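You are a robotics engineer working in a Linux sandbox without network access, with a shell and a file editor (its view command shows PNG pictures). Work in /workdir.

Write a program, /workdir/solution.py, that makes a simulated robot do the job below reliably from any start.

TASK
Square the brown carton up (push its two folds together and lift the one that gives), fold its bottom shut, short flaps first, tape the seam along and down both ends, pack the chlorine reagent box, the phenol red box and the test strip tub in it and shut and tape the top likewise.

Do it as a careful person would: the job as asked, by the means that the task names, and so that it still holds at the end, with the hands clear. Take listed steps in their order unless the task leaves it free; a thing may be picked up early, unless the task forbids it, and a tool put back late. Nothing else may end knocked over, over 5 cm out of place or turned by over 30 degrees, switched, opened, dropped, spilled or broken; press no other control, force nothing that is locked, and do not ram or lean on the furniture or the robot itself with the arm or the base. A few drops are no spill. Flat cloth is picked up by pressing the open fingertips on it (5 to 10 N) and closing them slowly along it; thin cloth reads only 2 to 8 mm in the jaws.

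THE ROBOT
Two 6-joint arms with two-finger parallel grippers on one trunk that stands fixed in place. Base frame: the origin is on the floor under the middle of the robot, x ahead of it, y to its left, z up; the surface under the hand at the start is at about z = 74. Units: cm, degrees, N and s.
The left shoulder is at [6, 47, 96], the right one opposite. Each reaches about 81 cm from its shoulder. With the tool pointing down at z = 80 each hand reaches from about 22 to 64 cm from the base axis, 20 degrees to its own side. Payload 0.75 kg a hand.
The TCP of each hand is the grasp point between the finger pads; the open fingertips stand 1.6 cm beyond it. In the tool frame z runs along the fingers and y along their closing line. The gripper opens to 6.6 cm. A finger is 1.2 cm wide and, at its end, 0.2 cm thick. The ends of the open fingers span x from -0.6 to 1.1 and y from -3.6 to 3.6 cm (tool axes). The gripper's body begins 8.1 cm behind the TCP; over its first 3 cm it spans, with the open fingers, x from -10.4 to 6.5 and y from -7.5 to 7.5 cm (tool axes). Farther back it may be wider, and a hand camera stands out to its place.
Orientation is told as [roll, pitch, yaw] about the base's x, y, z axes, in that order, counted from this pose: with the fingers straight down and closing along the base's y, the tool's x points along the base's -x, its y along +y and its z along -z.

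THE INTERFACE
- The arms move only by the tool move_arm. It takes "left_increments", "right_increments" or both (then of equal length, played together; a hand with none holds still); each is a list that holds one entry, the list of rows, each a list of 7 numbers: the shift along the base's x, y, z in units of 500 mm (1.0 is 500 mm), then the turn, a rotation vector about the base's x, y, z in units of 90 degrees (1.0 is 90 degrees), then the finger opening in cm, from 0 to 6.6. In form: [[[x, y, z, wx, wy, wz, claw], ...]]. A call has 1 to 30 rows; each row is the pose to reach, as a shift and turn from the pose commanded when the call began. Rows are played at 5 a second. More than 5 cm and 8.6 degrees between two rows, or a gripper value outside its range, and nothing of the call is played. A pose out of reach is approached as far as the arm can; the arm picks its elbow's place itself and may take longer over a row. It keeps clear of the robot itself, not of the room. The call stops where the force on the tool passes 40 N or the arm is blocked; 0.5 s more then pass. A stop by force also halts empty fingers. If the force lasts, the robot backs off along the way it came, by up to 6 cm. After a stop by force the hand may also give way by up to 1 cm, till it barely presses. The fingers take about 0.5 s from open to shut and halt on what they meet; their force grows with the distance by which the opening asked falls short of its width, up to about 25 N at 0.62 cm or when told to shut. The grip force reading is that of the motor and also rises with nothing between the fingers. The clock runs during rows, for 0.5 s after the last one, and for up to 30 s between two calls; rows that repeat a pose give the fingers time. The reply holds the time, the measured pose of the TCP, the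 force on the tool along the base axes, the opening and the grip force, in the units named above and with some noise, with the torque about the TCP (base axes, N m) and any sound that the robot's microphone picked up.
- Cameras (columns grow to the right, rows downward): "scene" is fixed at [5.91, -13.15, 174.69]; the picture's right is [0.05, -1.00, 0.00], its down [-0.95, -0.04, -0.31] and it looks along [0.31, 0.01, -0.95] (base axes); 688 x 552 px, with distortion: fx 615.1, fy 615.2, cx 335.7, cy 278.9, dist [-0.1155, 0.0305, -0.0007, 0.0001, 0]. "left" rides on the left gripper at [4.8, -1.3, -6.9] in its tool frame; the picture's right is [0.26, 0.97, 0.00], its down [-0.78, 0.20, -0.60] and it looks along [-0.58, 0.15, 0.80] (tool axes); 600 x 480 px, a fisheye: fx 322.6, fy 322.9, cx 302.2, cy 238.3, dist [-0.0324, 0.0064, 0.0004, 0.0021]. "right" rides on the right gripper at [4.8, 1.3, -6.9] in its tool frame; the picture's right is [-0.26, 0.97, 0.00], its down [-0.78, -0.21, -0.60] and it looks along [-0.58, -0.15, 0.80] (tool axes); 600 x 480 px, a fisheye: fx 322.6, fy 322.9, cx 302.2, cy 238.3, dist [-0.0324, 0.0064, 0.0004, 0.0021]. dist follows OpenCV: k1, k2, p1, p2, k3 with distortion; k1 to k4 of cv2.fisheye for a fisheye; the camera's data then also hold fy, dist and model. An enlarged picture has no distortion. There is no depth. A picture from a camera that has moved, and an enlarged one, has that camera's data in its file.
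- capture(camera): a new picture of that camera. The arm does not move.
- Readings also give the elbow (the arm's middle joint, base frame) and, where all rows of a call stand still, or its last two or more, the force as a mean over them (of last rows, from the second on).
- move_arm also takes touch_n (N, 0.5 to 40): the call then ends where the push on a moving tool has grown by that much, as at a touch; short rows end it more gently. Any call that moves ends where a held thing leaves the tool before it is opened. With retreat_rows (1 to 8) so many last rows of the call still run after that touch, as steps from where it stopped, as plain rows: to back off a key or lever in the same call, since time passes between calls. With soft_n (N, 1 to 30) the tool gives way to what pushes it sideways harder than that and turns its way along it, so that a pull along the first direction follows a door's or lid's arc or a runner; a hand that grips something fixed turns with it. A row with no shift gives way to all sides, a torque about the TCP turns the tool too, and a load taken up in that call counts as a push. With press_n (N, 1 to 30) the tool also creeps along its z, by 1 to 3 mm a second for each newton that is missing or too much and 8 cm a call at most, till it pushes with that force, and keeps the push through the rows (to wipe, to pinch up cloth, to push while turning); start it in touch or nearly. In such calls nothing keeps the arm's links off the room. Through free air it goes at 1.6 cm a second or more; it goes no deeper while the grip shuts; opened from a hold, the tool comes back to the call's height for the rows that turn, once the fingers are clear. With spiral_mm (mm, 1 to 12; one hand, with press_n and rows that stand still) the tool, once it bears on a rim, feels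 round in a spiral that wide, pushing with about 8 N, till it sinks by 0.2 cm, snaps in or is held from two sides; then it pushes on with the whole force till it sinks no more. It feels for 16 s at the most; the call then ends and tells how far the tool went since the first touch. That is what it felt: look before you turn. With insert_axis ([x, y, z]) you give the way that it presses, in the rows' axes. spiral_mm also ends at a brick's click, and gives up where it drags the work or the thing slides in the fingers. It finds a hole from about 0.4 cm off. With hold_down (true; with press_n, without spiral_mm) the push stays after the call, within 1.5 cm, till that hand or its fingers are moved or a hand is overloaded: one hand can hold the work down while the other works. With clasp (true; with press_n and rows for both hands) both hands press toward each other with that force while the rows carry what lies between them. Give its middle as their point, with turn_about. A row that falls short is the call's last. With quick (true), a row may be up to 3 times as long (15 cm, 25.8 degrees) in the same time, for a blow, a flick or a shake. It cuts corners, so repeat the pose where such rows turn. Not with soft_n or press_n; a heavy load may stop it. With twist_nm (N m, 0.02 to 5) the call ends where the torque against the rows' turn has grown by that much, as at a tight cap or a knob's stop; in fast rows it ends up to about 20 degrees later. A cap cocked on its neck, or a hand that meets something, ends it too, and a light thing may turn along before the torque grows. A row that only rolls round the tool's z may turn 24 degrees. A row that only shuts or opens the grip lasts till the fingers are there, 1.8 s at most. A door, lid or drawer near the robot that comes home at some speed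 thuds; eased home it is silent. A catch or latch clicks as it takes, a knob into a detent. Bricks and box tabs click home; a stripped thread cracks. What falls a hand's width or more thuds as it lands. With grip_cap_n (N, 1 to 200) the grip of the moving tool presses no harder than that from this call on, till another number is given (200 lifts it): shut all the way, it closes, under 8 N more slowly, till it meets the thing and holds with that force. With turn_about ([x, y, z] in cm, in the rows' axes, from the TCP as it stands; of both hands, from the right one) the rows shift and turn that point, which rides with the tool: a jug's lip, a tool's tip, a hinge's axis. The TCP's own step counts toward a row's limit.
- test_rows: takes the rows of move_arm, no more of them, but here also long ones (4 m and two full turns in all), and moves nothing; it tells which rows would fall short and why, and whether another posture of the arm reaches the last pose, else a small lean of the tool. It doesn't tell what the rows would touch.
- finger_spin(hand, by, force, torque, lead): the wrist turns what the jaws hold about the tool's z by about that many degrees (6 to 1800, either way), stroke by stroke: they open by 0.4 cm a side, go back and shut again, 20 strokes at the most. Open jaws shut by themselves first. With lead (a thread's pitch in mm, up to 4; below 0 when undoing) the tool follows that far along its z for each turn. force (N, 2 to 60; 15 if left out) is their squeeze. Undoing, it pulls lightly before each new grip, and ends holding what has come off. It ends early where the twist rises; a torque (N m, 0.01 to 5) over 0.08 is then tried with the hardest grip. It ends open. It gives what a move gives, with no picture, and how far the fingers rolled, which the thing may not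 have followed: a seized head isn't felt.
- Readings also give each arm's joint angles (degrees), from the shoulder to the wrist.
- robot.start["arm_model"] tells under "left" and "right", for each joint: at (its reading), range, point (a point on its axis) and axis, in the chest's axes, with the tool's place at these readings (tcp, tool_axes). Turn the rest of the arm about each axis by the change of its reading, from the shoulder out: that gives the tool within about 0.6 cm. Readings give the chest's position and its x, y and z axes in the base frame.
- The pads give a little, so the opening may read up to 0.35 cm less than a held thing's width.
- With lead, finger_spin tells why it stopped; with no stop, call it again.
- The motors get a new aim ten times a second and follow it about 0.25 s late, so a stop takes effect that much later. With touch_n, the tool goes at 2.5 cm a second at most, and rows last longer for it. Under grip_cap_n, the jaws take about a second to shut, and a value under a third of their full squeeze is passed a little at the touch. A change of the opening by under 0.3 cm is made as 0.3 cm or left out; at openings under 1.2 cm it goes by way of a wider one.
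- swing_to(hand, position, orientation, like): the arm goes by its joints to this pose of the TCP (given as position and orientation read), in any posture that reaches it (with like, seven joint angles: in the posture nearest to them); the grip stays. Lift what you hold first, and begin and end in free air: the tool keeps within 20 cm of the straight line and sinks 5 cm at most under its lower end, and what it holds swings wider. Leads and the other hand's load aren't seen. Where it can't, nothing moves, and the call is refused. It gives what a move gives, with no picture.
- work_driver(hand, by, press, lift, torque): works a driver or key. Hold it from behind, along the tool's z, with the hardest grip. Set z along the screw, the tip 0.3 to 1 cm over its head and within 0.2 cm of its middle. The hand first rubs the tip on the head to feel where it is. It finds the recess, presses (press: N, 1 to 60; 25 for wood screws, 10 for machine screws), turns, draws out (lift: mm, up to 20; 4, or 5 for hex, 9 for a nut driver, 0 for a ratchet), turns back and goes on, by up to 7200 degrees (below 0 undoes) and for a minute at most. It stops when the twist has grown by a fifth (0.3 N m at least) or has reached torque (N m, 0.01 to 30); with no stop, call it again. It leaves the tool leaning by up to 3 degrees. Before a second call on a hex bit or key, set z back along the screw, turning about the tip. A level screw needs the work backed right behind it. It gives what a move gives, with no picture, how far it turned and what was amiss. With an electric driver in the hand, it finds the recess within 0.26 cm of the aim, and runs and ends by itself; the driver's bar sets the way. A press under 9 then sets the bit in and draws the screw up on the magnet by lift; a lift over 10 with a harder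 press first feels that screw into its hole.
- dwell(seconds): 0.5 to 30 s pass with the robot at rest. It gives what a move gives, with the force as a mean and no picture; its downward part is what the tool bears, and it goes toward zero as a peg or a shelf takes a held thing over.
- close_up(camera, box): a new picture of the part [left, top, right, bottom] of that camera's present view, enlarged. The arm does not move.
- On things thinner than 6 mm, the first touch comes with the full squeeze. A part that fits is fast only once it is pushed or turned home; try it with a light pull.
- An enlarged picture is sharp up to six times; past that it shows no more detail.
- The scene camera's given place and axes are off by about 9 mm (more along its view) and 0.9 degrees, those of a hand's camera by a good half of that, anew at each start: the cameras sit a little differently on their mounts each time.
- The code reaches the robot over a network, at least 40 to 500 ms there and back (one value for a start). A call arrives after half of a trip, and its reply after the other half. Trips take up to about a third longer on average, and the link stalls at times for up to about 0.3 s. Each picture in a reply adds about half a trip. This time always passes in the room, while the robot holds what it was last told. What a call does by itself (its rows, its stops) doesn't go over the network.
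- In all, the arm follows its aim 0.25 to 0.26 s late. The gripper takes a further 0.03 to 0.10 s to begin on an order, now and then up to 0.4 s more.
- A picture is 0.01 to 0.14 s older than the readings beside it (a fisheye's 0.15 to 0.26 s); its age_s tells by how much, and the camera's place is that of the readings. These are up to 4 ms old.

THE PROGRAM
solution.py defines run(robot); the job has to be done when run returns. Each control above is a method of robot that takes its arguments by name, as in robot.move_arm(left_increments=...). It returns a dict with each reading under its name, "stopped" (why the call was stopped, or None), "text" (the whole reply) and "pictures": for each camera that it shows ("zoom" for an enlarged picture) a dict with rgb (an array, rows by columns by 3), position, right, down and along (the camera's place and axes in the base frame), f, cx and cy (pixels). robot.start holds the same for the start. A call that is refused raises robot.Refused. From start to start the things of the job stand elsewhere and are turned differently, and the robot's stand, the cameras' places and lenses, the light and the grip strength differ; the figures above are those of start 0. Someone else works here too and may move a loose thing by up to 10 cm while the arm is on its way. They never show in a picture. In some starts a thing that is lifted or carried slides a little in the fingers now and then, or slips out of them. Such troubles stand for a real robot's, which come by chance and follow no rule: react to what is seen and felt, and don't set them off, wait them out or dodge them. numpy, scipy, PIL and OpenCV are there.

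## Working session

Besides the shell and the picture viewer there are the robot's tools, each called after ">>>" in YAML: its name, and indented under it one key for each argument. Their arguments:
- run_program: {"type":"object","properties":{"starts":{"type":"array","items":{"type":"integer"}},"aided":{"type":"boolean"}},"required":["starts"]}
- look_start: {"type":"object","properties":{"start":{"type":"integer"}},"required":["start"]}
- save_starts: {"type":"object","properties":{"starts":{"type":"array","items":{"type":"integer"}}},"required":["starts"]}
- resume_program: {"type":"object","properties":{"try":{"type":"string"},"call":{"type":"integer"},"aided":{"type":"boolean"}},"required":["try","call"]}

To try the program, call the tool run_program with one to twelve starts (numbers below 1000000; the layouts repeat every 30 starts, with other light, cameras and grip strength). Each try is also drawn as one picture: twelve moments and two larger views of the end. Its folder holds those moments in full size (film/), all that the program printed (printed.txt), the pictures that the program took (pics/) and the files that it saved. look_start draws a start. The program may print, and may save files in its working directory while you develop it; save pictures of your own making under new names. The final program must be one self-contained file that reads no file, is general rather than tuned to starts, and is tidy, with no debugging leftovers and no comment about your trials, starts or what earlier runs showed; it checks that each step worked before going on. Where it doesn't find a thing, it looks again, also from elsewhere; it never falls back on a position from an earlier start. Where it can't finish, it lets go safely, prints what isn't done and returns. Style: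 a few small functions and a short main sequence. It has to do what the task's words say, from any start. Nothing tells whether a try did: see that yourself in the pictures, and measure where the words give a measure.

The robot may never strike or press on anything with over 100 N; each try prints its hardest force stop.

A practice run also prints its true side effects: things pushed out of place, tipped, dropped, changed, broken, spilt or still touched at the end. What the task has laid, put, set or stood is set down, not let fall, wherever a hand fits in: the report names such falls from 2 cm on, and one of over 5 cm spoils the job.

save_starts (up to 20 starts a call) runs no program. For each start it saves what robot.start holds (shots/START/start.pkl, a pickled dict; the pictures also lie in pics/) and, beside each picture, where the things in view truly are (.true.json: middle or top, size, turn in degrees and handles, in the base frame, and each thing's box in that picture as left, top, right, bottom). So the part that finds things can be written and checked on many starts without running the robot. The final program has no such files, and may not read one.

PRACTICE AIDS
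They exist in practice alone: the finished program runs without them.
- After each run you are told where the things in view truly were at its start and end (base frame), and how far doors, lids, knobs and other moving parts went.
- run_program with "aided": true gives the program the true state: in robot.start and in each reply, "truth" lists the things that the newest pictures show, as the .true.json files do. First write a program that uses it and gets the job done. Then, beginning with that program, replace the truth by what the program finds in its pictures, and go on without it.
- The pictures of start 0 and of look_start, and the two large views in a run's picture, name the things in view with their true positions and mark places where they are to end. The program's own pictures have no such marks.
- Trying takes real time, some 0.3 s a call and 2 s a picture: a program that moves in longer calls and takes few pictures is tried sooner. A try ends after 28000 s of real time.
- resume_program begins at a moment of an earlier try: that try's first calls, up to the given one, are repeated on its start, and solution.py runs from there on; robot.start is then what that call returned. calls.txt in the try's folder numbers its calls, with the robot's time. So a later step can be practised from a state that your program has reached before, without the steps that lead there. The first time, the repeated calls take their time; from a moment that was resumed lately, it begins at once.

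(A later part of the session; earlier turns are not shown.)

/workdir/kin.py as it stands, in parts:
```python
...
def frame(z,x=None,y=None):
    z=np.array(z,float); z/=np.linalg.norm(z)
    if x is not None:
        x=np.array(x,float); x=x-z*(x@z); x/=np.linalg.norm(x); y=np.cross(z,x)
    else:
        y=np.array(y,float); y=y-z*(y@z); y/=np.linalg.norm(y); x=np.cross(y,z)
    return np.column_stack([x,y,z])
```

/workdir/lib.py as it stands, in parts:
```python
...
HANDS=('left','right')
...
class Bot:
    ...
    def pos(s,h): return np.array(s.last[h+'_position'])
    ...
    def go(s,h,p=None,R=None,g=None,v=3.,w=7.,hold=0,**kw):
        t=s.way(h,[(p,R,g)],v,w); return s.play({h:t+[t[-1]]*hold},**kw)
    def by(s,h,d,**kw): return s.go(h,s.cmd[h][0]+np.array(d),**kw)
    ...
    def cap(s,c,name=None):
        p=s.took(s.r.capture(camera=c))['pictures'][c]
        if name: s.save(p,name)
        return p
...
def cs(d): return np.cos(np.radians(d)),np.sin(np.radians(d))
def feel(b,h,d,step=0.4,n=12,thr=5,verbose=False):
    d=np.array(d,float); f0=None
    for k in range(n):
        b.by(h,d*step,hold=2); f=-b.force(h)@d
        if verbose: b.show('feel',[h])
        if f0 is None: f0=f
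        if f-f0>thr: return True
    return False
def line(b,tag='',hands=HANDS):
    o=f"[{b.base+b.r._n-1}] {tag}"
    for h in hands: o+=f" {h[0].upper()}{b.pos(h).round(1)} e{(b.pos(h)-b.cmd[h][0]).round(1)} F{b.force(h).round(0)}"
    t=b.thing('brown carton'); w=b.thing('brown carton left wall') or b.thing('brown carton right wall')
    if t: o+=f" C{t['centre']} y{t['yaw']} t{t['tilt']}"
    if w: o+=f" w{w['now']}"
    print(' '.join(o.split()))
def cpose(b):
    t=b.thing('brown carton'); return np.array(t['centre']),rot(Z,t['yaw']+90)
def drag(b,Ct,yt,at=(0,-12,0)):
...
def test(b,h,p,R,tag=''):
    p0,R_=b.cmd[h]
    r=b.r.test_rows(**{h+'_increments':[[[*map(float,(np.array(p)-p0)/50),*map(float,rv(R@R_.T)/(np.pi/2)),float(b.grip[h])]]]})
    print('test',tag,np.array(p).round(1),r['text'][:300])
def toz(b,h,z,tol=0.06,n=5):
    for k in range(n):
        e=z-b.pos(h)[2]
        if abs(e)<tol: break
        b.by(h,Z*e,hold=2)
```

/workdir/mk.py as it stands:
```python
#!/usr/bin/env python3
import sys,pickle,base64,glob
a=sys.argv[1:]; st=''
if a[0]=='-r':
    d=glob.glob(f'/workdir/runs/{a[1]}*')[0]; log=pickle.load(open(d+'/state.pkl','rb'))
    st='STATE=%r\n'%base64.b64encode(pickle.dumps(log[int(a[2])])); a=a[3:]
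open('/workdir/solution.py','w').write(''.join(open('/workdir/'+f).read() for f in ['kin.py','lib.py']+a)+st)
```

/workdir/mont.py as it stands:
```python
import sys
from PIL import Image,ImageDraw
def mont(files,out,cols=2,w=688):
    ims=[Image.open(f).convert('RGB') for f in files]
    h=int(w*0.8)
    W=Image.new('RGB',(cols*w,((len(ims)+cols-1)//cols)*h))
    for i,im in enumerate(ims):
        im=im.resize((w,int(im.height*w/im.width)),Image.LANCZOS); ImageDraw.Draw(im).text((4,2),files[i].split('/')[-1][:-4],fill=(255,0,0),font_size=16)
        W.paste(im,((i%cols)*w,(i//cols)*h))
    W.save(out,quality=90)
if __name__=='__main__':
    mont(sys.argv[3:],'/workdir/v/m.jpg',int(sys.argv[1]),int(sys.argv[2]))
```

>>> resume_program:
  try: "012_start12"
  call: 11
  aided: true

```text
start 12: the program ran to its end; ended at 99 s after 46 calls; force stops 0; side effects: none; picture: runs/014_start12/film.png
truly, at the start (base frame, cm): brown carton middle [36.0, -4.1, 74.2], turned -78.0 degrees; chlorine reagent box middle [42.6, 20.5, 75.7], turned -34.0 degrees; brown carton inside top [31.6, -5.0, 81.8], turned -78.0 degrees; phenol red box middle [31.6, 26.9, 75.5], turned 141.0 degrees; test strip tub middle [55.7, 16.3, 76.2], turned -112.0 degrees; brown carton left bottom flap middle [26.9, -2.5, 74.8], turned to 0.0 degrees (shut 90.0, open 0.0); brown carton left top flap middle [43.5, 1.1, 74.8], turned to 0.0 degrees (shut 90.0, open 0.0); brown carton front bottom flap middle [27.3, -6.0, 74.2], turned to 0.0 degrees (shut 90.0, open 0.0); brown carton left wall middle [35.2, -0.7, 74.8], turned to 2.0 degrees (shut 90.0, open 0.0); brown carton back bottom flap middle [30.5, -20.6, 75.1], turned to 0.0 degrees (shut 90.0, open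 0.0); brown carton back wall middle [39.2, -18.7, 75.1], turned to 178.0 degrees (shut 90.0, open 0.0); brown carton front top flap middle [44.7, -2.2, 74.2], turned to 0.0 degrees (shut 90.0, open 0.0); brown carton back top flap middle [47.9, -16.8, 75.1], turned to 0.0 degrees (shut 90.0, open 0.0)
truly, at the end (base frame, cm): brown carton middle [43.9, 1.4, 74.2], turned -107.0 degrees; chlorine reagent box middle [43.2, 21.0, 75.7], turned -38.0 degrees; brown carton inside top [39.6, 2.7, 81.8], turned -107.0 degrees; phenol red box middle [31.6, 26.9, 75.5], turned 141.0 degrees; test strip tub middle [55.7, 16.3, 76.2], turned -112.0 degrees; brown carton left wall middle [44.9, 4.8, 74.8], turned to 2.0 degrees (shut 90.0, open 0.0); brown carton left bottom flap middle [36.8, 7.2, 74.8], turned to 0.0 degrees (shut 90.0, open 0.0); brown carton left top flap middle [53.0, 2.4, 74.8], turned to 0.0 degrees (shut 90.0, open 0.0); brown carton front bottom flap middle [35.4, 4.0, 74.2], turned to 0.0 degrees (shut 90.0, open 0.0); brown carton front top flap middle [52.4, -1.1, 74.2], turned to 0.0 degrees (shut 90.0, open 0.0); brown carton right wall middle [38.6, -16.3, 74.4], turned to 2.0 degrees (shut 90.0, open 0.0); brown carton right bottom flap middle [30.5, -13.9, 74.4], turned to -0.1 degrees (shut 90.0, open 0.0); brown carton back wall middle [39.6, -12.9, 75.1], turned to 178.0 degrees (shut 90.0, open 0.0); brown carton back bottom flap middle [31.1, -10.4, 75.1], turned to 0.5 degrees (shut 90.0, open 0.0); brown carton back top flap middle [48.1, -15.5, 75.1], turned to 0.1 degrees (shut 90.0, open 0.0); blue tape gun middle [39.7, -50.7, 76.9], turned 2.0 degrees
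truly, parts that move: brown carton left bottom flap turns from 90 (shut) to 0 (open) degrees: 0 at the start, 0 to 0 on the way, 0 at the end; brown carton left top flap turns from 90 (shut) to 0 (open) degrees: 0 at the start, 0 to 0 on the way, 0 at the end; brown carton front bottom flap turns from 90 (shut) to 0 (open) degrees: 0 at the start, 0 to 0 on the way, 0 at the end; brown carton left wall turns from 90 (shut) to 0 (open) degrees: 2 at the start, 2 to 2 on the way, 2 at the end; brown carton back bottom flap turns from 90 (shut) to 0 (open) degrees: 0 at the start, 0 to 0.5 on the way, 0.5 at the end; brown carton back wall turns from 90 (shut) to 0 (open) degrees: 178 at the start, 178 to 178 on the way, 178 at the end; brown carton front top flap turns from 90 (shut) to 0 (open) degrees: 0 at the start, 0 to 0 on the way, 0 at the end; brown carton back top flap turns from 90 (shut) to 0 (open) degrees: 0 at the start, 0 to 0.1 on the way, 0.1 at the end
F[-0. 1. 5.] R[ 34.1 -31.2 75.9] e[-0.2 -0.2 0.7] F[-1. 0. 4.] C[43.6, 0.3, 74.2] y-107.0 t0 w2.0
[36] push L[46.2 10.1 75.8] e[0.1 0.3 0.2] F[-0. 1. 5.] R[ 34.8 -27.9 75.8] e[-0.5 -0.2 0.6] F[-4. -2. 5.] C[43.6, 0.3, 74.2] y-107.0 t0 w2.0
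[38] push L[46.2 10.1 75.8] e[0.1 0.3 0.2] F[0. 1. 4.] R[ 35.1 -27.1 75.9] e[-0.5 -0.2 0.6] F[-4. -2. 4.] C[43.6, 0.3, 74.2] y-107.0 t0 w2.0
[39] push L[46.2 10.1 75.8] e[0.1 0.3 0.2] F[0. 2. 4.] R[ 35.4 -26.2 76. ] e[-0.4 -0.2 0.6] F[-5. -2. 4.] C[43.6, 0.3, 74.2] y-107.0 t0 w2.0
[40] push L[46.4 10.3 75.8] e[0.3 0.6 0.2] F[0. 3. 5.] R[ 35.8 -26. 76. ] e[-0.2 -0.9 0.5] F[-7. -8. 6.] C[43.9, 0.6, 74.2] y-106.0 t0 w2.0
[41] push L[46.7 10.7 75.8] e[0.7 0.9 0.2] F[1. 4. 5.] R[ 36.1 -25.4 76. ] e[-0.1 -1.2 0.4] F[ -8. -10. 7.] C[44.3, 1.1, 74.2] y-106.0 t0 w2.0
[42] push L[46.9 11. 75.8] e[0.9 1.2 0.2] F[1. 5. 6.] R[ 36.5 -24.8 76. ] e[ 0. -1.4 0.3] F[ -8. -12. 8.] C[44.6, 1.7, 74.2] y-106.0 t0 w2.0
[43] push L[47.1 11.2 75.8] e[1.1 1.4 0.2] F[2. 5. 6.] R[ 36.7 -24. 76. ] e[-0.1 -1.5 0.2] F[ -7. -12. 5.] C[44.9, 2.4, 74.2] y-107.0 t0 w2.0
[44] lift L[47.1 11.1 75.8] e[1.1 1.4 0.2] F[1. 6. 8.] R[ 36.4 -23.6 76.7] e[-0.4 -1.1 -0.6] F[ 3. -5. -9.] C[44.9, 2.6, 74.3] y-107.0 t1 w2.0
[47] h L[46.2 10.1 75.9] e[0.1 0.3 0.3] F[0. 1. 4.] R[ 34. -31.2 76.1] e[-0.3 -0.1 0.1] F[ 4. 1. -8.] C[43.9, 1.4, 74.2] y-107.0 t0 w2.0
[48] push L[46.2 10.1 75.9] e[0.2 0.3 0.3] F[-0. 1. 4.] R[ 34.8 -27.8 76.5] e[-0.4 -0.1 0.6] F[-4. -2. 4.] C[43.9, 1.4, 74.2] y-107.0 t0 w2.0
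[50] push L[46.2 10.1 75.9] e[0.2 0.4 0.3] F[-0. 1. 4.] R[ 35.1 -27. 76.6] e[-0.4 -0.2 0.6] F[-4. -2. 4.] C[43.9, 1.4, 74.2] y-107.0 t0 w2.0
[51] push L[46.2 10.1 75.9] e[0.2 0.3 0.3] F[0. 1. 4.] R[ 35.3 -26.2 76.7] e[-0.5 -0.2 0.6] F[-4. -2. 4.] C[43.9, 1.4, 74.2] y-107.0 t0 w2.0
[52] push L[46.2 10.1 75.9] e[0.2 0.3 0.3] F[1. 1. 4.] R[ 35.6 -25.4 76.8] e[-0.5 -0.2 0.5] F[-4. -2. 4.] C[43.9, 1.4, 74.2] y-107.0 t0 w2.0
[53] push L[46.3 10.1 75.9] e[0.2 0.3 0.3] F[1. 0. 4.] R[ 35.9 -24.5 76.9] e[-0.4 -0.2 0.5] F[-4. -2. 4.] C[43.9, 1.4, 74.2] y-107.0 t0 w2.0
[54] push L[46.3 10.1 75.9] e[0.3 0.3 0.3] F[2. 0. 4.] R[ 36.1 -23.6 77. ] e[-0.4 -0.2 0.5] F[-5. -3. 3.] C[43.9, 1.4, 74.2] y-107.0 t0 w2.0
[55] push L[46.3 10.1 76. ] e[0.2 0.3 0.3] F[ 2. -0. 4.] R[ 36.4 -22.8 77.1] e[-0.4 -0.2 0.5] F[-4. -3. 4.] C[43.9, 1.4, 74.2] y-107.0 t0 w2.0
[56] lift L[46.3 10.1 76. ] e[0.3 0.3 0.3] F[2. 0. 4.] R[ 36.2 -22.8 77.8] e[-0.6 -0.3 -0.2] F[ 2. 1. -7.] C[43.9, 1.4, 74.2] y-107.0 t0 w2.0
```

```bash
cd /workdir/runs/014_start12; head -15 printed.txt | cut -c1-160; python3 ../../mont.py 3 600 a0.75.png a0.6.png film/04*.png
```

```text
[13] L[45.7 9.8 76.2] e[-0.4 0.1 0.2] F[-0. 1. 3.] R[ 33.8 -31.2 76.1] e[-0.5 -0.2 0.6] F[-3. -0. 4.] C[42.3, -3.2, 74.2] y-106.0 t0 w2.0
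[16] table L[45.9 10. 75.7] e[-0.1 0.3 0.4] F[-7. 6. 9.] C[42.3, -3.2, 74.2] y-106.0 t0 w2.0
[20] table R[ 33.8 -31.3 75.2] e[-0.5 -0.2 0.7] F[-6. -4. 11.] C[42.3, -3.2, 74.2] y-106.0 t0 w2.0
[23] h L[46. 10.1 75.7] e[-0. 0.3 0.1] F[-2. 2. 5.] R[ 33.9 -31.2 76. ] e[-0.5 -0.2 0.1] F[ 3. 0. -8.] C[42.3, -3.2, 74.2] y-106.0 t0 w2.0
[24] push L[46. 10.1 75.7] e[0. 0.3 0.1] F[-2. 2. 4.] R[ 34.9 -27.9 76.4] e[-0.4 -0.2 0.6] F[-4. -2. 4.] C[42.9, -1.4, 74.2] y-107.0 t0 w2.0
[26] push L[46.1 10.2 75.7] e[0.1 0.4 0.1] F[1. 2. 3.] R[ 35.1 -27.5 76.5] e[-0.5 -0.7 0.5] F[-6. -5. 5.] C[43.1, -1.1, 74.2] y-107.0 t0 w2.0
[27] push L[46.5 10.6 75.7] e[0.5 0.8 0.1] F[0. 3. 4.] R[ 35.5 -27. 76.5] e[-0.3 -1. 0.5] F[-7. -9. 7.] C[43.5, -0.7, 74.2] y-107.0 t0 w2.0
[28] push L[46.9 11. 75.7] e[0.8 1.2 0.1] F[1. 5. 6.] R[ 36. -26.5 76.5] e[-0.1 -1.4 0.4] F[ -7. -12. 7.] C[43.9, -0.2, 74.2] y-107.0 t0 w2.0
[29] push L[47.1 11.2 75.8] e[1.1 1.5 0.1] F[1. 5. 6.] R[ 36.1 -25.6 76.5] e[-0.2 -1.4 0.3] F[ -8. -12. 6.] C[44.2, 0.7, 74.2] y-107.0 t0 w2.0
[30] push L[47.2 11.3 75.8] e[1.2 1.5 0.2] F[2. 6. 6.] R[ 36.4 -24.8 76.6] e[-0.2 -1.5 0.2] F[ -7. -12. 5.] C[44.5, 1.4, 74.2] y-108.0 t0 w2.0
[31] push L[46.2 10.1 75.8] e[0.1 0.3 0.2] F[0. 1. 4.] R[ 36.4 -22.8 77. ] e[-0.4 -0.3 0.6] F[-4. -2. 4.] C[43.6, 0.3, 74.2] y-107.0 t0 w2.0
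[32] lift L[46.2 10.1 75.8] e[0.1 0.3 0.2] F[0. 1. 4.] R[ 36.2 -22.8 77.7] e[-0.6 -0.3 -0.3] F[ 2. 1. -6.] C[43.6, 0.3, 74.2] y-107.0 t0 w2.0
[35] h L[46.2 10.1 75.8] e[0.1 0.3 0.2] F[-0. 1. 5.] R[ 34.1 -31.2 75.9] e[-0.2 -0.2 0.7] F[-1. 0. 4.] C[43.6, 0.3, 74.2] y-107.0 t0 w2.0
[36] push L[46.2 10.1 75.8] e[0.1 0.3 0.2] F[-0. 1. 5.] R[ 34.8 -27.9 75.8] e[-0.5 -0.2 0.6] F[-4. -2. 5.] C[43.6, 0.3, 74.2] y-107.0 t0 w2.0
[38] push L[46.2 10.1 75.8] e[0.1 0.3 0.2] F[0. 1. 4.] R[ 35.1 -27.1 75.9] e[-0.5 -0.2 0.6] F[-4. -2. 4.] C[43.6, 0.3, 74.2] y-107.0 t0 w2.0
```

View /workdir/v/m.jpg

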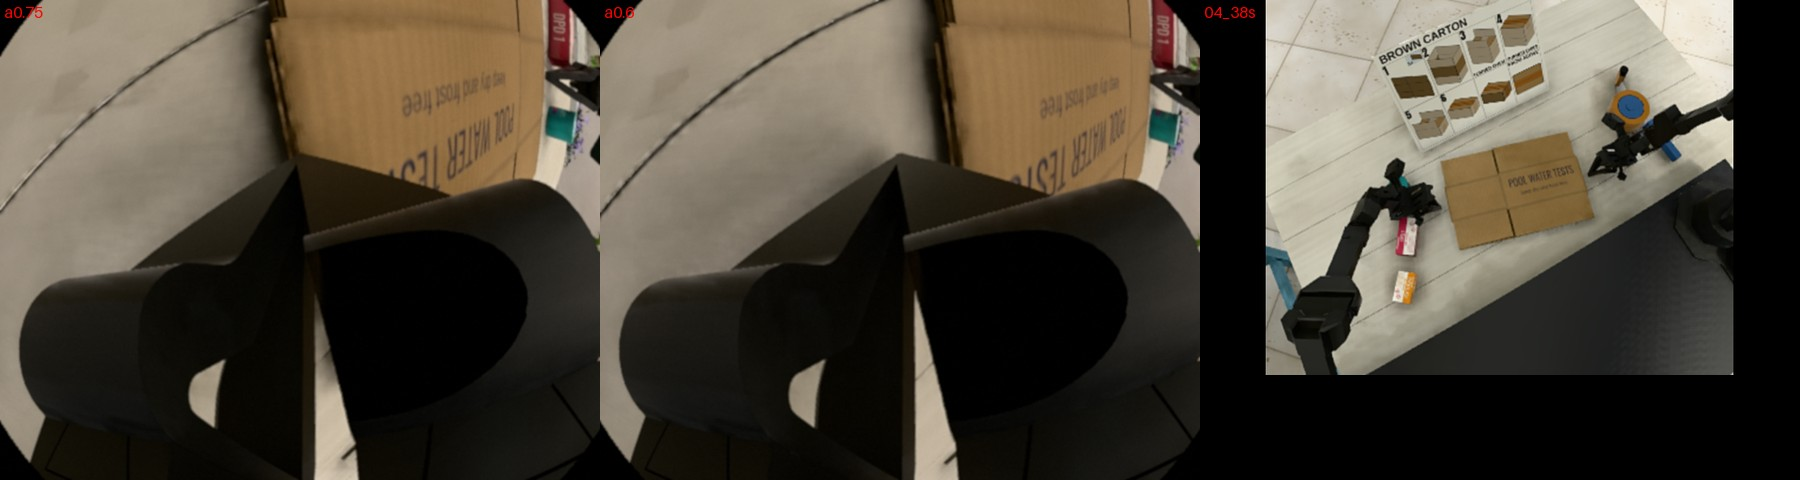

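```bash
cd /workdir; cat > e9.py <<'E'
def run(robot):
    b=Bot(robot)
    drag(b,[45.5,-6],-96)
    b.cap('scene'); C,Rz=cpose(b); u=Rz@Y; w=Rz@X
    c,s=cs(30); RL=Rz@frame([s,0,-c],y=[1,0,1]); c,s=cs(42); RR=Rz@frame([0,s,-c],x=-X)
    tipL=RL@[0.,0,1.6]; tipR=RR@[0.2,-3.4,1.6]
    b.go('left',C+Rz@[-12,-1.5,14]-tipL,RL,0)
    for x in [-12,-13,-14,-15]: test(b,'left',C+Rz@[x,-1.5,-0.5]-tipL,RL,x)
    b.go('right',C+Rz@[0,-28,8]-tipR,RR)
    b.go('right',C+Rz@[0,-28,0.1]-tipR,RR,hold=2)
    b.go('left',C+Rz@[-13.5,-1.5,0.6]-tipL,RL,hold=2); line(b)
    for h in HANDS: feel(b,h,-Z,0.25,thr=3); line(b,'table',[h])
    zt=b.pos('left')[2]
    b.by('right',[0,0,0.45]); b.by('right',u*4,v=0.7,hold=2); line(b)
    b.cap('right','a0')
    toz(b,'left',zt+0.6); line(b,'up',['left'])
    b.cap('left','a1')
    for k in range(6):
        b.by('left',w*0.35+Z*0.7*(zt+0.6-b.pos('left')[2]),hold=2); line(b,'in',['left'])
    b.cap('left','a2'); b.cap('scene','a3')
E
./mk.py e9.py
```

```text
(no output)
```

>>> run_program:
  starts: [12]
  aided: true

```text
start 12: the program ran to its end; ended at 55 s after 43 calls; force stops 0; side effects: test carton right is still touched; test carton left bottom is still touched; picture: runs/015_start12/film.png
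truly, at the start (base frame, cm): brown carton middle [36.0, -4.1, 74.2], turned -78.0 degrees; chlorine reagent box middle [42.6, 20.5, 75.7], turned -34.0 degrees; brown carton inside top [31.6, -5.0, 81.8], turned -78.0 degrees; phenol red box middle [31.6, 26.9, 75.5], turned 141.0 degrees; test strip tub middle [55.7, 16.3, 76.2], turned -112.0 degrees; brown carton left bottom flap middle [26.9, -2.5, 74.8], turned to 0.0 degrees (shut 90.0, open 0.0); brown carton left top flap middle [43.5, 1.1, 74.8], turned to 0.0 degrees (shut 90.0, open 0.0); brown carton front bottom flap middle [27.3, -6.0, 74.2], turned to 0.0 degrees (shut 90.0, open 0.0); brown carton left wall middle [35.2, -0.7, 74.8], turned to 2.0 degrees (shut 90.0, open 0.0); brown carton back bottom flap middle [30.5, -20.6, 75.1], turned to 0.0 degrees (shut 90.0, open 0.0); brown carton back wall middle [39.2, -18.7, 75.1], turned to 178.0 degrees (shut 90.0, open 0.0); brown carton front top flap middle [44.7, -2.2, 74.2], turned to 0.0 degrees (shut 90.0, open 0.0); brown carton back top flap middle [47.9, -16.8, 75.1], turned to 0.0 degrees (shut 90.0, open 0.0)
truly, at the end (base frame, cm): chlorine reagent box middle [42.6, 20.5, 75.7], turned -34.0 degrees; brown carton inside top [41.1, -4.1, 82.1], turned -95.0 degrees; phenol red box middle [31.6, 26.9, 75.5], turned 141.0 degrees; test strip tub middle [55.7, 16.3, 76.2], turned -112.0 degrees; brown carton front bottom flap middle [37.0, -3.8, 74.3], turned to -0.0 degrees (shut 90.0, open 0.0); brown carton right wall middle [44.1, -23.0, 74.9], turned to 2.0 degrees (shut 90.0, open 0.0); brown carton left bottom flap middle [37.7, -0.3, 75.0], turned to 0.4 degrees (shut 90.0, open 0.0); brown carton back wall middle [44.4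, -19.5, 75.6], turned to 178.0 degrees (shut 90.0, open 0.0); brown carton right bottom flap middle [35.7, -22.2, 74.6], turned to -0.0 degrees (shut 90.0, open 0.0); brown carton right top flap middle [52.6, -23.8, 75.2], turned to -0.0 degrees (shut 90.0, open 0.0); brown carton back bottom flap middle [35.6, -18.7, 75.2], turned to 0.0 degrees (shut 90.0, open 0.0); brown carton left wall middle [46.2, -1.1, 75.3], turned to 2.0 degrees (shut 90.0, open 0.0); brown carton back top flap middle [53.3, -20.3, 75.9], turned to 0.0 degrees (shut 90.0, open 0.0); brown carton front top flap middle [54.7, -5.4, 75.0], turned to 0.0 degrees (shut 90.0, open 0.0); brown carton left top flap middle [54.6, -1.9, 75.6], turned to 0.0 degrees (shut 90.0, open 0.0); blue tape gun middle [39.7, -50.7, 76.9], turned 2.0 degrees
truly, parts that move: brown carton left bottom flap turns from 90 (shut) to 0 (open) degrees: 0 at the start, 0 to 0.4 on the way, 0.4 at the end; brown carton left top flap turns from 90 (shut) to 0 (open) degrees: 0 at the start, 0 to 0 on the way, 0 at the end; brown carton front bottom flap turns from 90 (shut) to 0 (open) degrees: 0 at the start, 0 to 0 on the way, -0 at the end; brown carton left wall turns from 90 (shut) to 0 (open) degrees: 2 at the start, 2 to 4.1 on the way, 2 at the end; brown carton back bottom flap turns from 90 (shut) to 0 (open) degrees: 0 at the start, 0 to 0 on the way, 0 at the end; brown carton back wall turns from 90 (shut) to 0 (open) degrees: 178 at the start, 175.9 to 178 on the way, 178 at the end; brown carton front top flap turns from 90 (shut) to 0 (open) degrees: 0 at the start, 0 to 0 on the way, 0 at the end; brown carton back top flap turns from 90 (shut) to 0 (open) degrees: 0 at the start, 0 to 0 on the way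, 0 at the end
[5] drag R[ 43.4 -17.2 77. ] e[-0.8 0.7 1. ] F[-9. -3. 10.] C[44.4, -5.0, 74.2] y-94.0 t0 w2.0
[6] drag R[ 44.2 -18. 76.9] e[-0.7 0.8 0.9] F[-3. 0. 10.] C[45.5, -5.8, 74.2] y-95.0 t0 w2.0
[7] drag R[ 44.1 -18. 76.9] e[-0.5 1. 0.9] F[ 3. 6. 10.] C[45.5, -5.8, 74.2] y-95.0 t0 w2.0
[8] drag R[ 44. -18.1 77. ] e[-0.5 1.1 1. ] F[6. 8. 9.] C[45.5, -5.8, 74.2] y-95.0 t0 w2.0
test -12 [32.5 -6.2 75.1] every row is in reach
test -13 [31.5 -6.  75.1] every row is in reach
test -14 [30.5 -5.9 75.1] every row is in reach
test -15 [29.5 -5.8 75.1] every row is in reach
[19] L[31.1 -5.9 76.5] e[0.1 0.1 0.3] F[ 1. -2. 3.] R[ 42.4 -32.4 78.4] e[-0.4 0. 0.6] F[-1. -0. 4.] C[45.4, -6.0, 74.2] y-96.0 t0 w2.0
[22] table L[31.1 -5.8 76. ] e[0. 0.2 0.5] F[-2. 5. 8.] C[45.4, -6.0, 74.2] y-96.0 t0 w2.0
[26] table R[ 42.4 -32.5 77.7] e[-0.4 -0.1 0.9] F[-8. -2. 14.] C[45.4, -6.0, 74.2] y-96.0 t0 w2.0
[28] L[31.2 -5.8 75.9] e[0.2 0.2 0.5] F[-1. 4. 8.] R[ 43.3 -30.1 77.7] e[ 0.1 -1.7 0.5] F[-6. -9. 8.] C[45.5, -5.7, 74.2] y-94.0 t0 w3.3
[34] up L[31. -5.3 76.4] e[-0.1 0.7 -1.7] F[ 4. -11. -6.] C[45.3, -4.6, 74.2] y-94.0 t0 w4.1
[36] in L[31. -5.2 76.4] e[-0.4 0.9 -1.7] F[ 1. -2. -5.] w4.1
[37] in L[31.3 -5.3 76.8] e[-0.4 0.8 -1.5] F[-1. 4. -4.] w4.1
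[38] in L[31.7 -5.4 77. ] e[-0.4 0.7 -1. ] F[-3. 6. -1.] w3.8
[39] in L[32.1 -5.5 77.3] e[-0.3 0.6 -0.4] F[-4. 10. 2.] w3.8
[40] in L[32.4 -5.7 77.1] e[-0.3 0.4 -0.1] F[-4. 11. 3.] w3.0
[41] in L[32.6 -5.9 76.8] e[-0.5 0.3 -0. ] F[-6. 12. 6.] w2.0
```

```bash
cd /workdir; ls; cat kin.py; cat lib.py; cat mk.py; cat e9.py; cat dev.py; cat mont.py
```

```text
dev.py
e1.py
e2.py
e3.py
e4.py
e5.py
e6.py
e7.py
e8.py
e9.py
kin.py
lib.py
mk.py
mk.sh
mont.py
pics
runs
shots
solution.py
start0
tab.py
v
import numpy as np
from scipy.spatial.transform import Rotation as Rot
R0=np.diag([-1.,1,-1])
X,Y,Z=np.eye(3)
def rot(ax,deg):
    ax=np.array(ax,float); return Rot.from_rotvec(ax/np.linalg.norm(ax)*np.radians(deg)).as_matrix()
def rpy2R(o): return Rot.from_euler('xyz',o,degrees=True).as_matrix()@R0
def R2rpy(R): return Rot.from_matrix(R@R0.T).as_euler('xyz',degrees=True)
SIDE={'left':1,'right':-1}
LIM=np.array([[-175,175],[-104,70],[2,178],[-175,175],[-105,126],[-175,175]],float)
A0=11.24
def fk(h,q):
    """q: six joints. returns tcp, R, elbow, wrist"""
    s=-SIDE[h]
    S=np.array([6,47*SIDE[h],96.])
    R=rot(Z,s*q[0])@rot(Y,q[1])
    E=S+R@np.array([30.58*np.sin(np.radians(A0)),0,30.58*np.cos(np.radians(A0))])
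    R=R@rot(Y,q[2]-90)
    W=E+R@(30*X)
    R=R@rot(X,s*q[3])@rot(Y,q[4])@rot(X,s*q[5])
    Rt=R@np.array([[0,0,1],[0,1,0],[-1,0,0]],float)
    return W+19.97*Rt[:,2],Rt,E,W
def ik(h,p,Rt):
    s=-SIDE[h]
    S=np.array([6,47*SIDE[h],96.])
    d=np.array(p)-19.97*Rt[:,2]-S
    az=np.degrees(np.arctan2(d[1],d[0])); r=np.hypot(d[0],d[1]); D=np.linalg.norm(d)
    c=(30.58**2+D*D-900)/(2*30.58*D)
    if abs(c)>1: return []
    eu=np.degrees(np.arctan2(d[2],r)+np.arccos(c))
    ef=np.degrees(np.arctan2(d[2]-30.58*np.sin(np.radians(eu)),r-30.58*np.cos(np.radians(eu))))
    q2=90-A0-eu; q3=90-q2-ef
    M=(rot(Z,az)@rot(Y,-ef)).T@Rt@np.array([[0,0,1],[0,1,0],[-1,0,0]],float).T
    a,b,c=Rot.from_matrix(M).as_euler('XYX',degrees=True)
    w=lambda x:(x+180)%360-180
    return [np.array([s*az,q2,q3,s*w(a),b,s*w(c)]),np.array([s*az,q2,q3,s*w(a+180),-b,s*w(c+180)])]
def margin(q): return np.minimum(q-LIM[:,0],LIM[:,1]-q).min()
def frame(z,x=None,y=None):
    z=np.array(z,float); z/=np.linalg.norm(z)
    if x is not None:
        x=np.array(x,float); x=x-z*(x@z); x/=np.linalg.norm(x); y=np.cross(z,x)
    else:
        y=np.array(y,float); y=y-z*(y@z); y/=np.linalg.norm(y); x=np.cross(y,z)
    return np.column_stack([x,y,z])
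import cv2, time, pickle, json
from PIL import Image
np.set_printoptions(precision=2,suppress=True,linewidth=150)
HANDS=('left','right')
def rv(R): return Rot.from_matrix(R).as_rotvec()
class Bot:
    def __init__(s,robot):
        s.r=robot; s.last=robot.start; s.cmd={}; s.grip={}; s.n=0
        if 'left_position' not in s.last: s.last=robot.dwell(seconds=0.5)
        s.truth=s.last.get('truth'); s.mem={}; s.log={}; s.base=0
        for h in HANDS:
            s.sync(h); s.grip[h]=6.6
        if 'STATE' in globals():
            import base64
            s.cmd,s.grip,s.mem,s.base=pickle.loads(base64.b64decode(STATE))
    def note(s):
        import copy
        s.log[s.base+s.r._n-1]=copy.deepcopy((s.cmd,s.grip,s.mem,s.base+s.r._n-1))
        pickle.dump(s.log,open('state.pkl','wb'))
    def pos(s,h): return np.array(s.last[h+'_position'])
    def ori(s,h): return rpy2R(s.last[h+'_orientation'])
    def force(s,h): return np.array(s.last.get(h+'_mean force',s.last[h+'_force']))
    def q(s,h): return np.delete(s.last[h+'_joint angles'],2)
    def sync(s,h): s.cmd[h]=(s.pos(h),s.ori(h))
    def took(s,r):
        if 'left_position' in r: s.last=r
        if 'truth' in r: s.truth=r['truth']
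        s.note()
        return r
    def play(s,tracks,**kw):
        """tracks: hand -> list of (p,R,grip), one a row"""
        n=max(len(t) for t in tracks.values())
        for i in range(0,n,30):
            a={}
            for h,t in tracks.items():
                t=(t+[t[-1]]*n)[i:min(i+30,n)]; p0,R_=s.cmd[h]
                a[h+'_increments']=[[[*map(float,(p-p0)/50),*map(float,rv(R@R_.T)/(np.pi/2)),float(g)] for p,R,g in t]]
                s.cmd[h]=t[-1][:2]; s.grip[h]=t[-1][2]
            r=s.took(s.r.move_arm(**a,**kw))
            if r['stopped']:
                print('  STOP:',r['stopped'])
                for h in tracks: s.sync(h)
                s.note()
                return r
        return r
    def way(s,h,pts,v=3.,w=7.,n=None):
        p0,R_=s.cmd[h]; g0=s.grip[h]; out=[]
        for pt in pts:
            pt=tuple(pt)+(None,)*3
            p=p0 if pt[0] is None else np.array(pt[0],float); R=R_ if pt[1] is None else pt[1]; g=g0 if pt[2] is None else pt[2]
            d=rv(R@R_.T); k=n or int(max(1,np.ceil(np.linalg.norm(p-p0)/v),np.ceil(np.degrees(np.linalg.norm(d))/w)))
            for i in range(1,k+1):
                out.append((p0+(p-p0)*i/k,Rot.from_rotvec(d*i/k).as_matrix()@R_,g))
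            p0,R_,g0=p,R,g
        return out
    def go(s,h,p=None,R=None,g=None,v=3.,w=7.,hold=0,**kw):
        t=s.way(h,[(p,R,g)],v,w); return s.play({h:t+[t[-1]]*hold},**kw)
    def by(s,h,d,**kw): return s.go(h,s.cmd[h][0]+np.array(d),**kw)
    def both(s,L,R,v=3.,w=7.,hold=0,**kw):
        n=max(len(s.way('left',[L],v,w)),len(s.way('right',[R],v,w)))
        a,b=s.way('left',[L],n=n),s.way('right',[R],n=n)
        return s.play({'left':a+[a[-1]]*hold,'right':b+[b[-1]]*hold},**kw)
    def swing(s,h,p,R,like=None):
        kw={} if like is None else dict(like=[float(x) for x in np.insert(like,2,0)])
        r=s.took(s.r.swing_to(hand=h,position=[float(x) for x in p],orientation=[float(x) for x in R2rpy(R)],**kw))
        if r['stopped']: print('  STOP:',r['stopped']); s.sync(h)
        else: s.cmd[h]=(np.array(p,float),R)
        s.note()
    def dwell(s,t=0.5): return s.took(s.r.dwell(seconds=t))
    def cap(s,c,name=None):
        p=s.took(s.r.capture(camera=c))['pictures'][c]
        if name: s.save(p,name)
        return p
    def zoom(s,c,box,name=None):
        p=s.took(s.r.close_up(camera=c,box=[int(b) for b in box]))['pictures']['zoom']
        if name: s.save(p,name)
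        return p
    def save(s,p,name):
        Image.fromarray(p['rgb']).save(name+'.png')
        pickle.dump(dict(pic=p,last={k:v for k,v in s.last.items() if k!='pictures'},truth=s.truth),open(name+'.pkl','wb'))
    def thing(s,n):
        for t in s.truth or []:
            if t['name']==n: return t
    def show(s,tag='',hands=HANDS):
        for h in hands:
            print(f"[{s.base+s.r._n-1} {s.last['clock']}] {tag} {h[0].upper()} p{s.pos(h)} e{s.pos(h)-s.cmd[h][0]} er{np.degrees(rv(s.ori(h)@s.cmd[h][1].T)).round(1)} F{s.force(h).round(1)} w{s.last[h+'_grip_width']} g{s.last[h+'_grip_force']} q{s.q(h).round(0)}")
    def carton(s,tag=''):
        o=[]
        for t in s.truth or []:
            n=t['name']
            if n=='brown carton': o.insert(0,f"C{t['centre']} yaw{t['yaw']} tilt{t['tilt']}")
            elif n=='brown carton inside': o.append(f"in{t.get('top')}")
            elif n.startswith('brown carton'): o.append(''.join(w[0] for w in n.split()[2:])+f"={t['now']:.0f}")
        print('   ',tag,' '.join(o[:1]+sorted(o[1:])))
def project(c,P):
    P=np.atleast_2d(np.array(P,float))-c['position']
    x,y,z=P@c['right'],P@c['down'],P@c['along']
    fy=c.get('fy',c['f']); m=c.get('model')
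    if m=='fisheye':
        r=np.hypot(x,y)+1e-9; t=np.arctan2(r,z); k=c['dist']
        td=t*(1+k[0]*t**2+k[1]*t**4+k[2]*t**6+k[3]*t**8); u,v=x/r*td,y/r*td
    else:
        u,v=x/z,y/z
        if m:
            k1,k2,p1,p2,k3=c['dist']; r2=u*u+v*v; g=1+k1*r2+k2*r2**2+k3*r2**3
            u,v=u*g+2*p1*u*v+p2*(r2+2*u*u),v*g+p1*(r2+2*v*v)+2*p2*u*v
    return np.column_stack([c['f']*u+c['cx'],fy*v+c['cy']])
def rays(c,uv):
    uv=np.atleast_2d(np.array(uv,float)); fy=c.get('fy',c['f']); m=c.get('model')
    u,v=(uv[:,0]-c['cx'])/c['f'],(uv[:,1]-c['cy'])/fy
    if m=='fisheye':
        td=np.hypot(u,v)+1e-9; t=td.copy(); k=c['dist']
        for _ in range(10): t=td/(1+k[0]*t**2+k[1]*t**4+k[2]*t**6+k[3]*t**8)
        d=np.column_stack([u/td*np.sin(t),v/td*np.sin(t),np.cos(t)])
    else:
        if m:
            a=cv2.undistortPoints(np.column_stack([u,v]).reshape(-1,1,2),np.eye(3),np.array(c['dist'],float)).reshape(-1,2); u,v=a.T
        d=np.column_stack([u,v,np.ones(len(u))]); d/=np.linalg.norm(d,axis=1)[:,None]
    return d@np.array([c['right'],c['down'],c['along']])
def onplane(c,uv,z):
    d=rays(c,uv); return c['position']+d*((z-c['position'][2])/d[:,2])[:,None]
def zoomat(b,cam,c,P,half,name=None):
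    u,v=project(c,P)[0]; H,W=c['rgb'].shape[:2]; hv=half*H/W
    u=np.clip(u,half,W-half); v=np.clip(v,hv,H-hv)
    return b.zoom(cam,[u-half,v-hv,u+half,v+hv],name)
D=frame(-Z,x=-X)
def cs(d): return np.cos(np.radians(d)),np.sin(np.radians(d))
def feel(b,h,d,step=0.4,n=12,thr=5,verbose=False):
    d=np.array(d,float); f0=None
    for k in range(n):
        b.by(h,d*step,hold=2); f=-b.force(h)@d
        if verbose: b.show('feel',[h])
        if f0 is None: f0=f
        if f-f0>thr: return True
    return False
def line(b,tag='',hands=HANDS):
    o=f"[{b.base+b.r._n-1}] {tag}"
    for h in hands: o+=f" {h[0].upper()}{b.pos(h).round(1)} e{(b.pos(h)-b.cmd[h][0]).round(1)} F{b.force(h).round(0)}"
    t=b.thing('brown carton'); w=b.thing('brown carton left wall') or b.thing('brown carton right wall')
    if t: o+=f" C{t['centre']} y{t['yaw']} t{t['tilt']}"
    if w: o+=f" w{w['now']}"
    print(' '.join(o.split()))
def cpose(b):
    t=b.thing('brown carton'); return np.array(t['centre']),rot(Z,t['yaw']+90)
def drag(b,Ct,yt,at=(0,-12,0)):
    C,Rz=cpose(b); P=C+Rz@at
    b.go('right',[P[0],P[1],80],Rz@D,g=6.6)
    b.go('right',[P[0],P[1],76.6])
    feel(b,'right',-Z,0.3,thr=4)
    for k in range(4):
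        C,Rz=cpose(b); dR=rot(Z,yt+90)@Rz.T; p,R=b.cmd['right']; pm=b.pos('right')
        b.go('right',p+(np.r_[Ct,74.2]+dR@(pm-C)-pm)*[1,1,0],dR@R,v=1.5,w=3,hold=2); line(b,'drag',['right'])
    b.go('right',b.pos('right')*[1,1,0]+Z*b.cmd['right'][0][2],b.ori('right'))
    b.by('right',[0,0,6])
def settle(b,h,p,n=2,tol=0.15):
    for k in range(n):
        e=np.array(p)-b.pos(h)
        if np.abs(e).max()<tol: break
        b.by(h,e,hold=2)
def test(b,h,p,R,tag=''):
    p0,R_=b.cmd[h]
    r=b.r.test_rows(**{h+'_increments':[[[*map(float,(np.array(p)-p0)/50),*map(float,rv(R@R_.T)/(np.pi/2)),float(b.grip[h])]]]})
    print('test',tag,np.array(p).round(1),r['text'][:300])
def toz(b,h,z,tol=0.06,n=5):
    for k in range(n):
        e=z-b.pos(h)[2]
        if abs(e)<tol: break
        b.by(h,Z*e,hold=2)
#!/usr/bin/env python3
import sys,pickle,base64,glob
a=sys.argv[1:]; st=''
if a[0]=='-r':
    d=glob.glob(f'/workdir/runs/{a[1]}*')[0]; log=pickle.load(open(d+'/state.pkl','rb'))
    st='STATE=%r\n'%base64.b64encode(pickle.dumps(log[int(a[2])])); a=a[3:]
open('/workdir/solution.py','w').write(''.join(open('/workdir/'+f).read() for f in ['kin.py','lib.py']+a)+st)
def run(robot):
    b=Bot(robot)
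    drag(b,[45.5,-6],-96)
    b.cap('scene'); C,Rz=cpose(b); u=Rz@Y; w=Rz@X
    c,s=cs(30); RL=Rz@frame([s,0,-c],y=[1,0,1]); c,s=cs(42); RR=Rz@frame([0,s,-c],x=-X)
    tipL=RL@[0.,0,1.6]; tipR=RR@[0.2,-3.4,1.6]
    b.go('left',C+Rz@[-12,-1.5,14]-tipL,RL,0)
    for x in [-12,-13,-14,-15]: test(b,'left',C+Rz@[x,-1.5,-0.5]-tipL,RL,x)
    b.go('right',C+Rz@[0,-28,8]-tipR,RR)
    b.go('right',C+Rz@[0,-28,0.1]-tipR,RR,hold=2)
    b.go('left',C+Rz@[-13.5,-1.5,0.6]-tipL,RL,hold=2); line(b)
    for h in HANDS: feel(b,h,-Z,0.25,thr=3); line(b,'table',[h])
    zt=b.pos('left')[2]
    b.by('right',[0,0,0.45]); b.by('right',u*4,v=0.7,hold=2); line(b)
    b.cap('right','a0')
    toz(b,'left',zt+0.6); line(b,'up',['left'])
    b.cap('left','a1')
    for k in range(6):
        b.by('left',w*0.35+Z*0.7*(zt+0.6-b.pos('left')[2]),hold=2); line(b,'in',['left'])
    b.cap('left','a2'); b.cap('scene','a3')
exec(open('/workdir/kin.py').read()); exec(open('/workdir/lib.py').read())
import glob
from PIL import ImageDraw
def shot(s): return pickle.load(open(f'/workdir/shots/{s}/start.pkl','rb'))
def pk(run,name): return pickle.load(open(glob.glob(f'/workdir/runs/{run}*/{name}.pkl')[0],'rb'))
def draw(c,lines,scale=1,col=(255,0,0),im=None):
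    if im is None:
        im=Image.fromarray(c['rgb']); im=im.resize((im.width*scale,im.height*scale),Image.LANCZOS)
    d=ImageDraw.Draw(im)
    for a,b_ in lines:
        P=np.linspace(a,b_,20); ok=(P-c['position'])@c['along']>0.5
        uv=(project(c,P[ok])+0.5)*scale-0.5
        if len(uv)>1: d.line([tuple(x) for x in uv],fill=col)
    return im
import sys
from PIL import Image,ImageDraw
def mont(files,out,cols=2,w=688):
    ims=[Image.open(f).convert('RGB') for f in files]
    h=int(w*0.8)
    W=Image.new('RGB',(cols*w,((len(ims)+cols-1)//cols)*h))
    for i,im in enumerate(ims):
        im=im.resize((w,int(im.height*w/im.width)),Image.LANCZOS); ImageDraw.Draw(im).text((4,2),files[i].split('/')[-1][:-4],fill=(255,0,0),font_size=16)
        W.paste(im,((i%cols)*w,(i//cols)*h))
    W.save(out,quality=90)
if __name__=='__main__':
    mont(sys.argv[3:],'/workdir/v/m.jpg',int(sys.argv[1]),int(sys.argv[2]))
```

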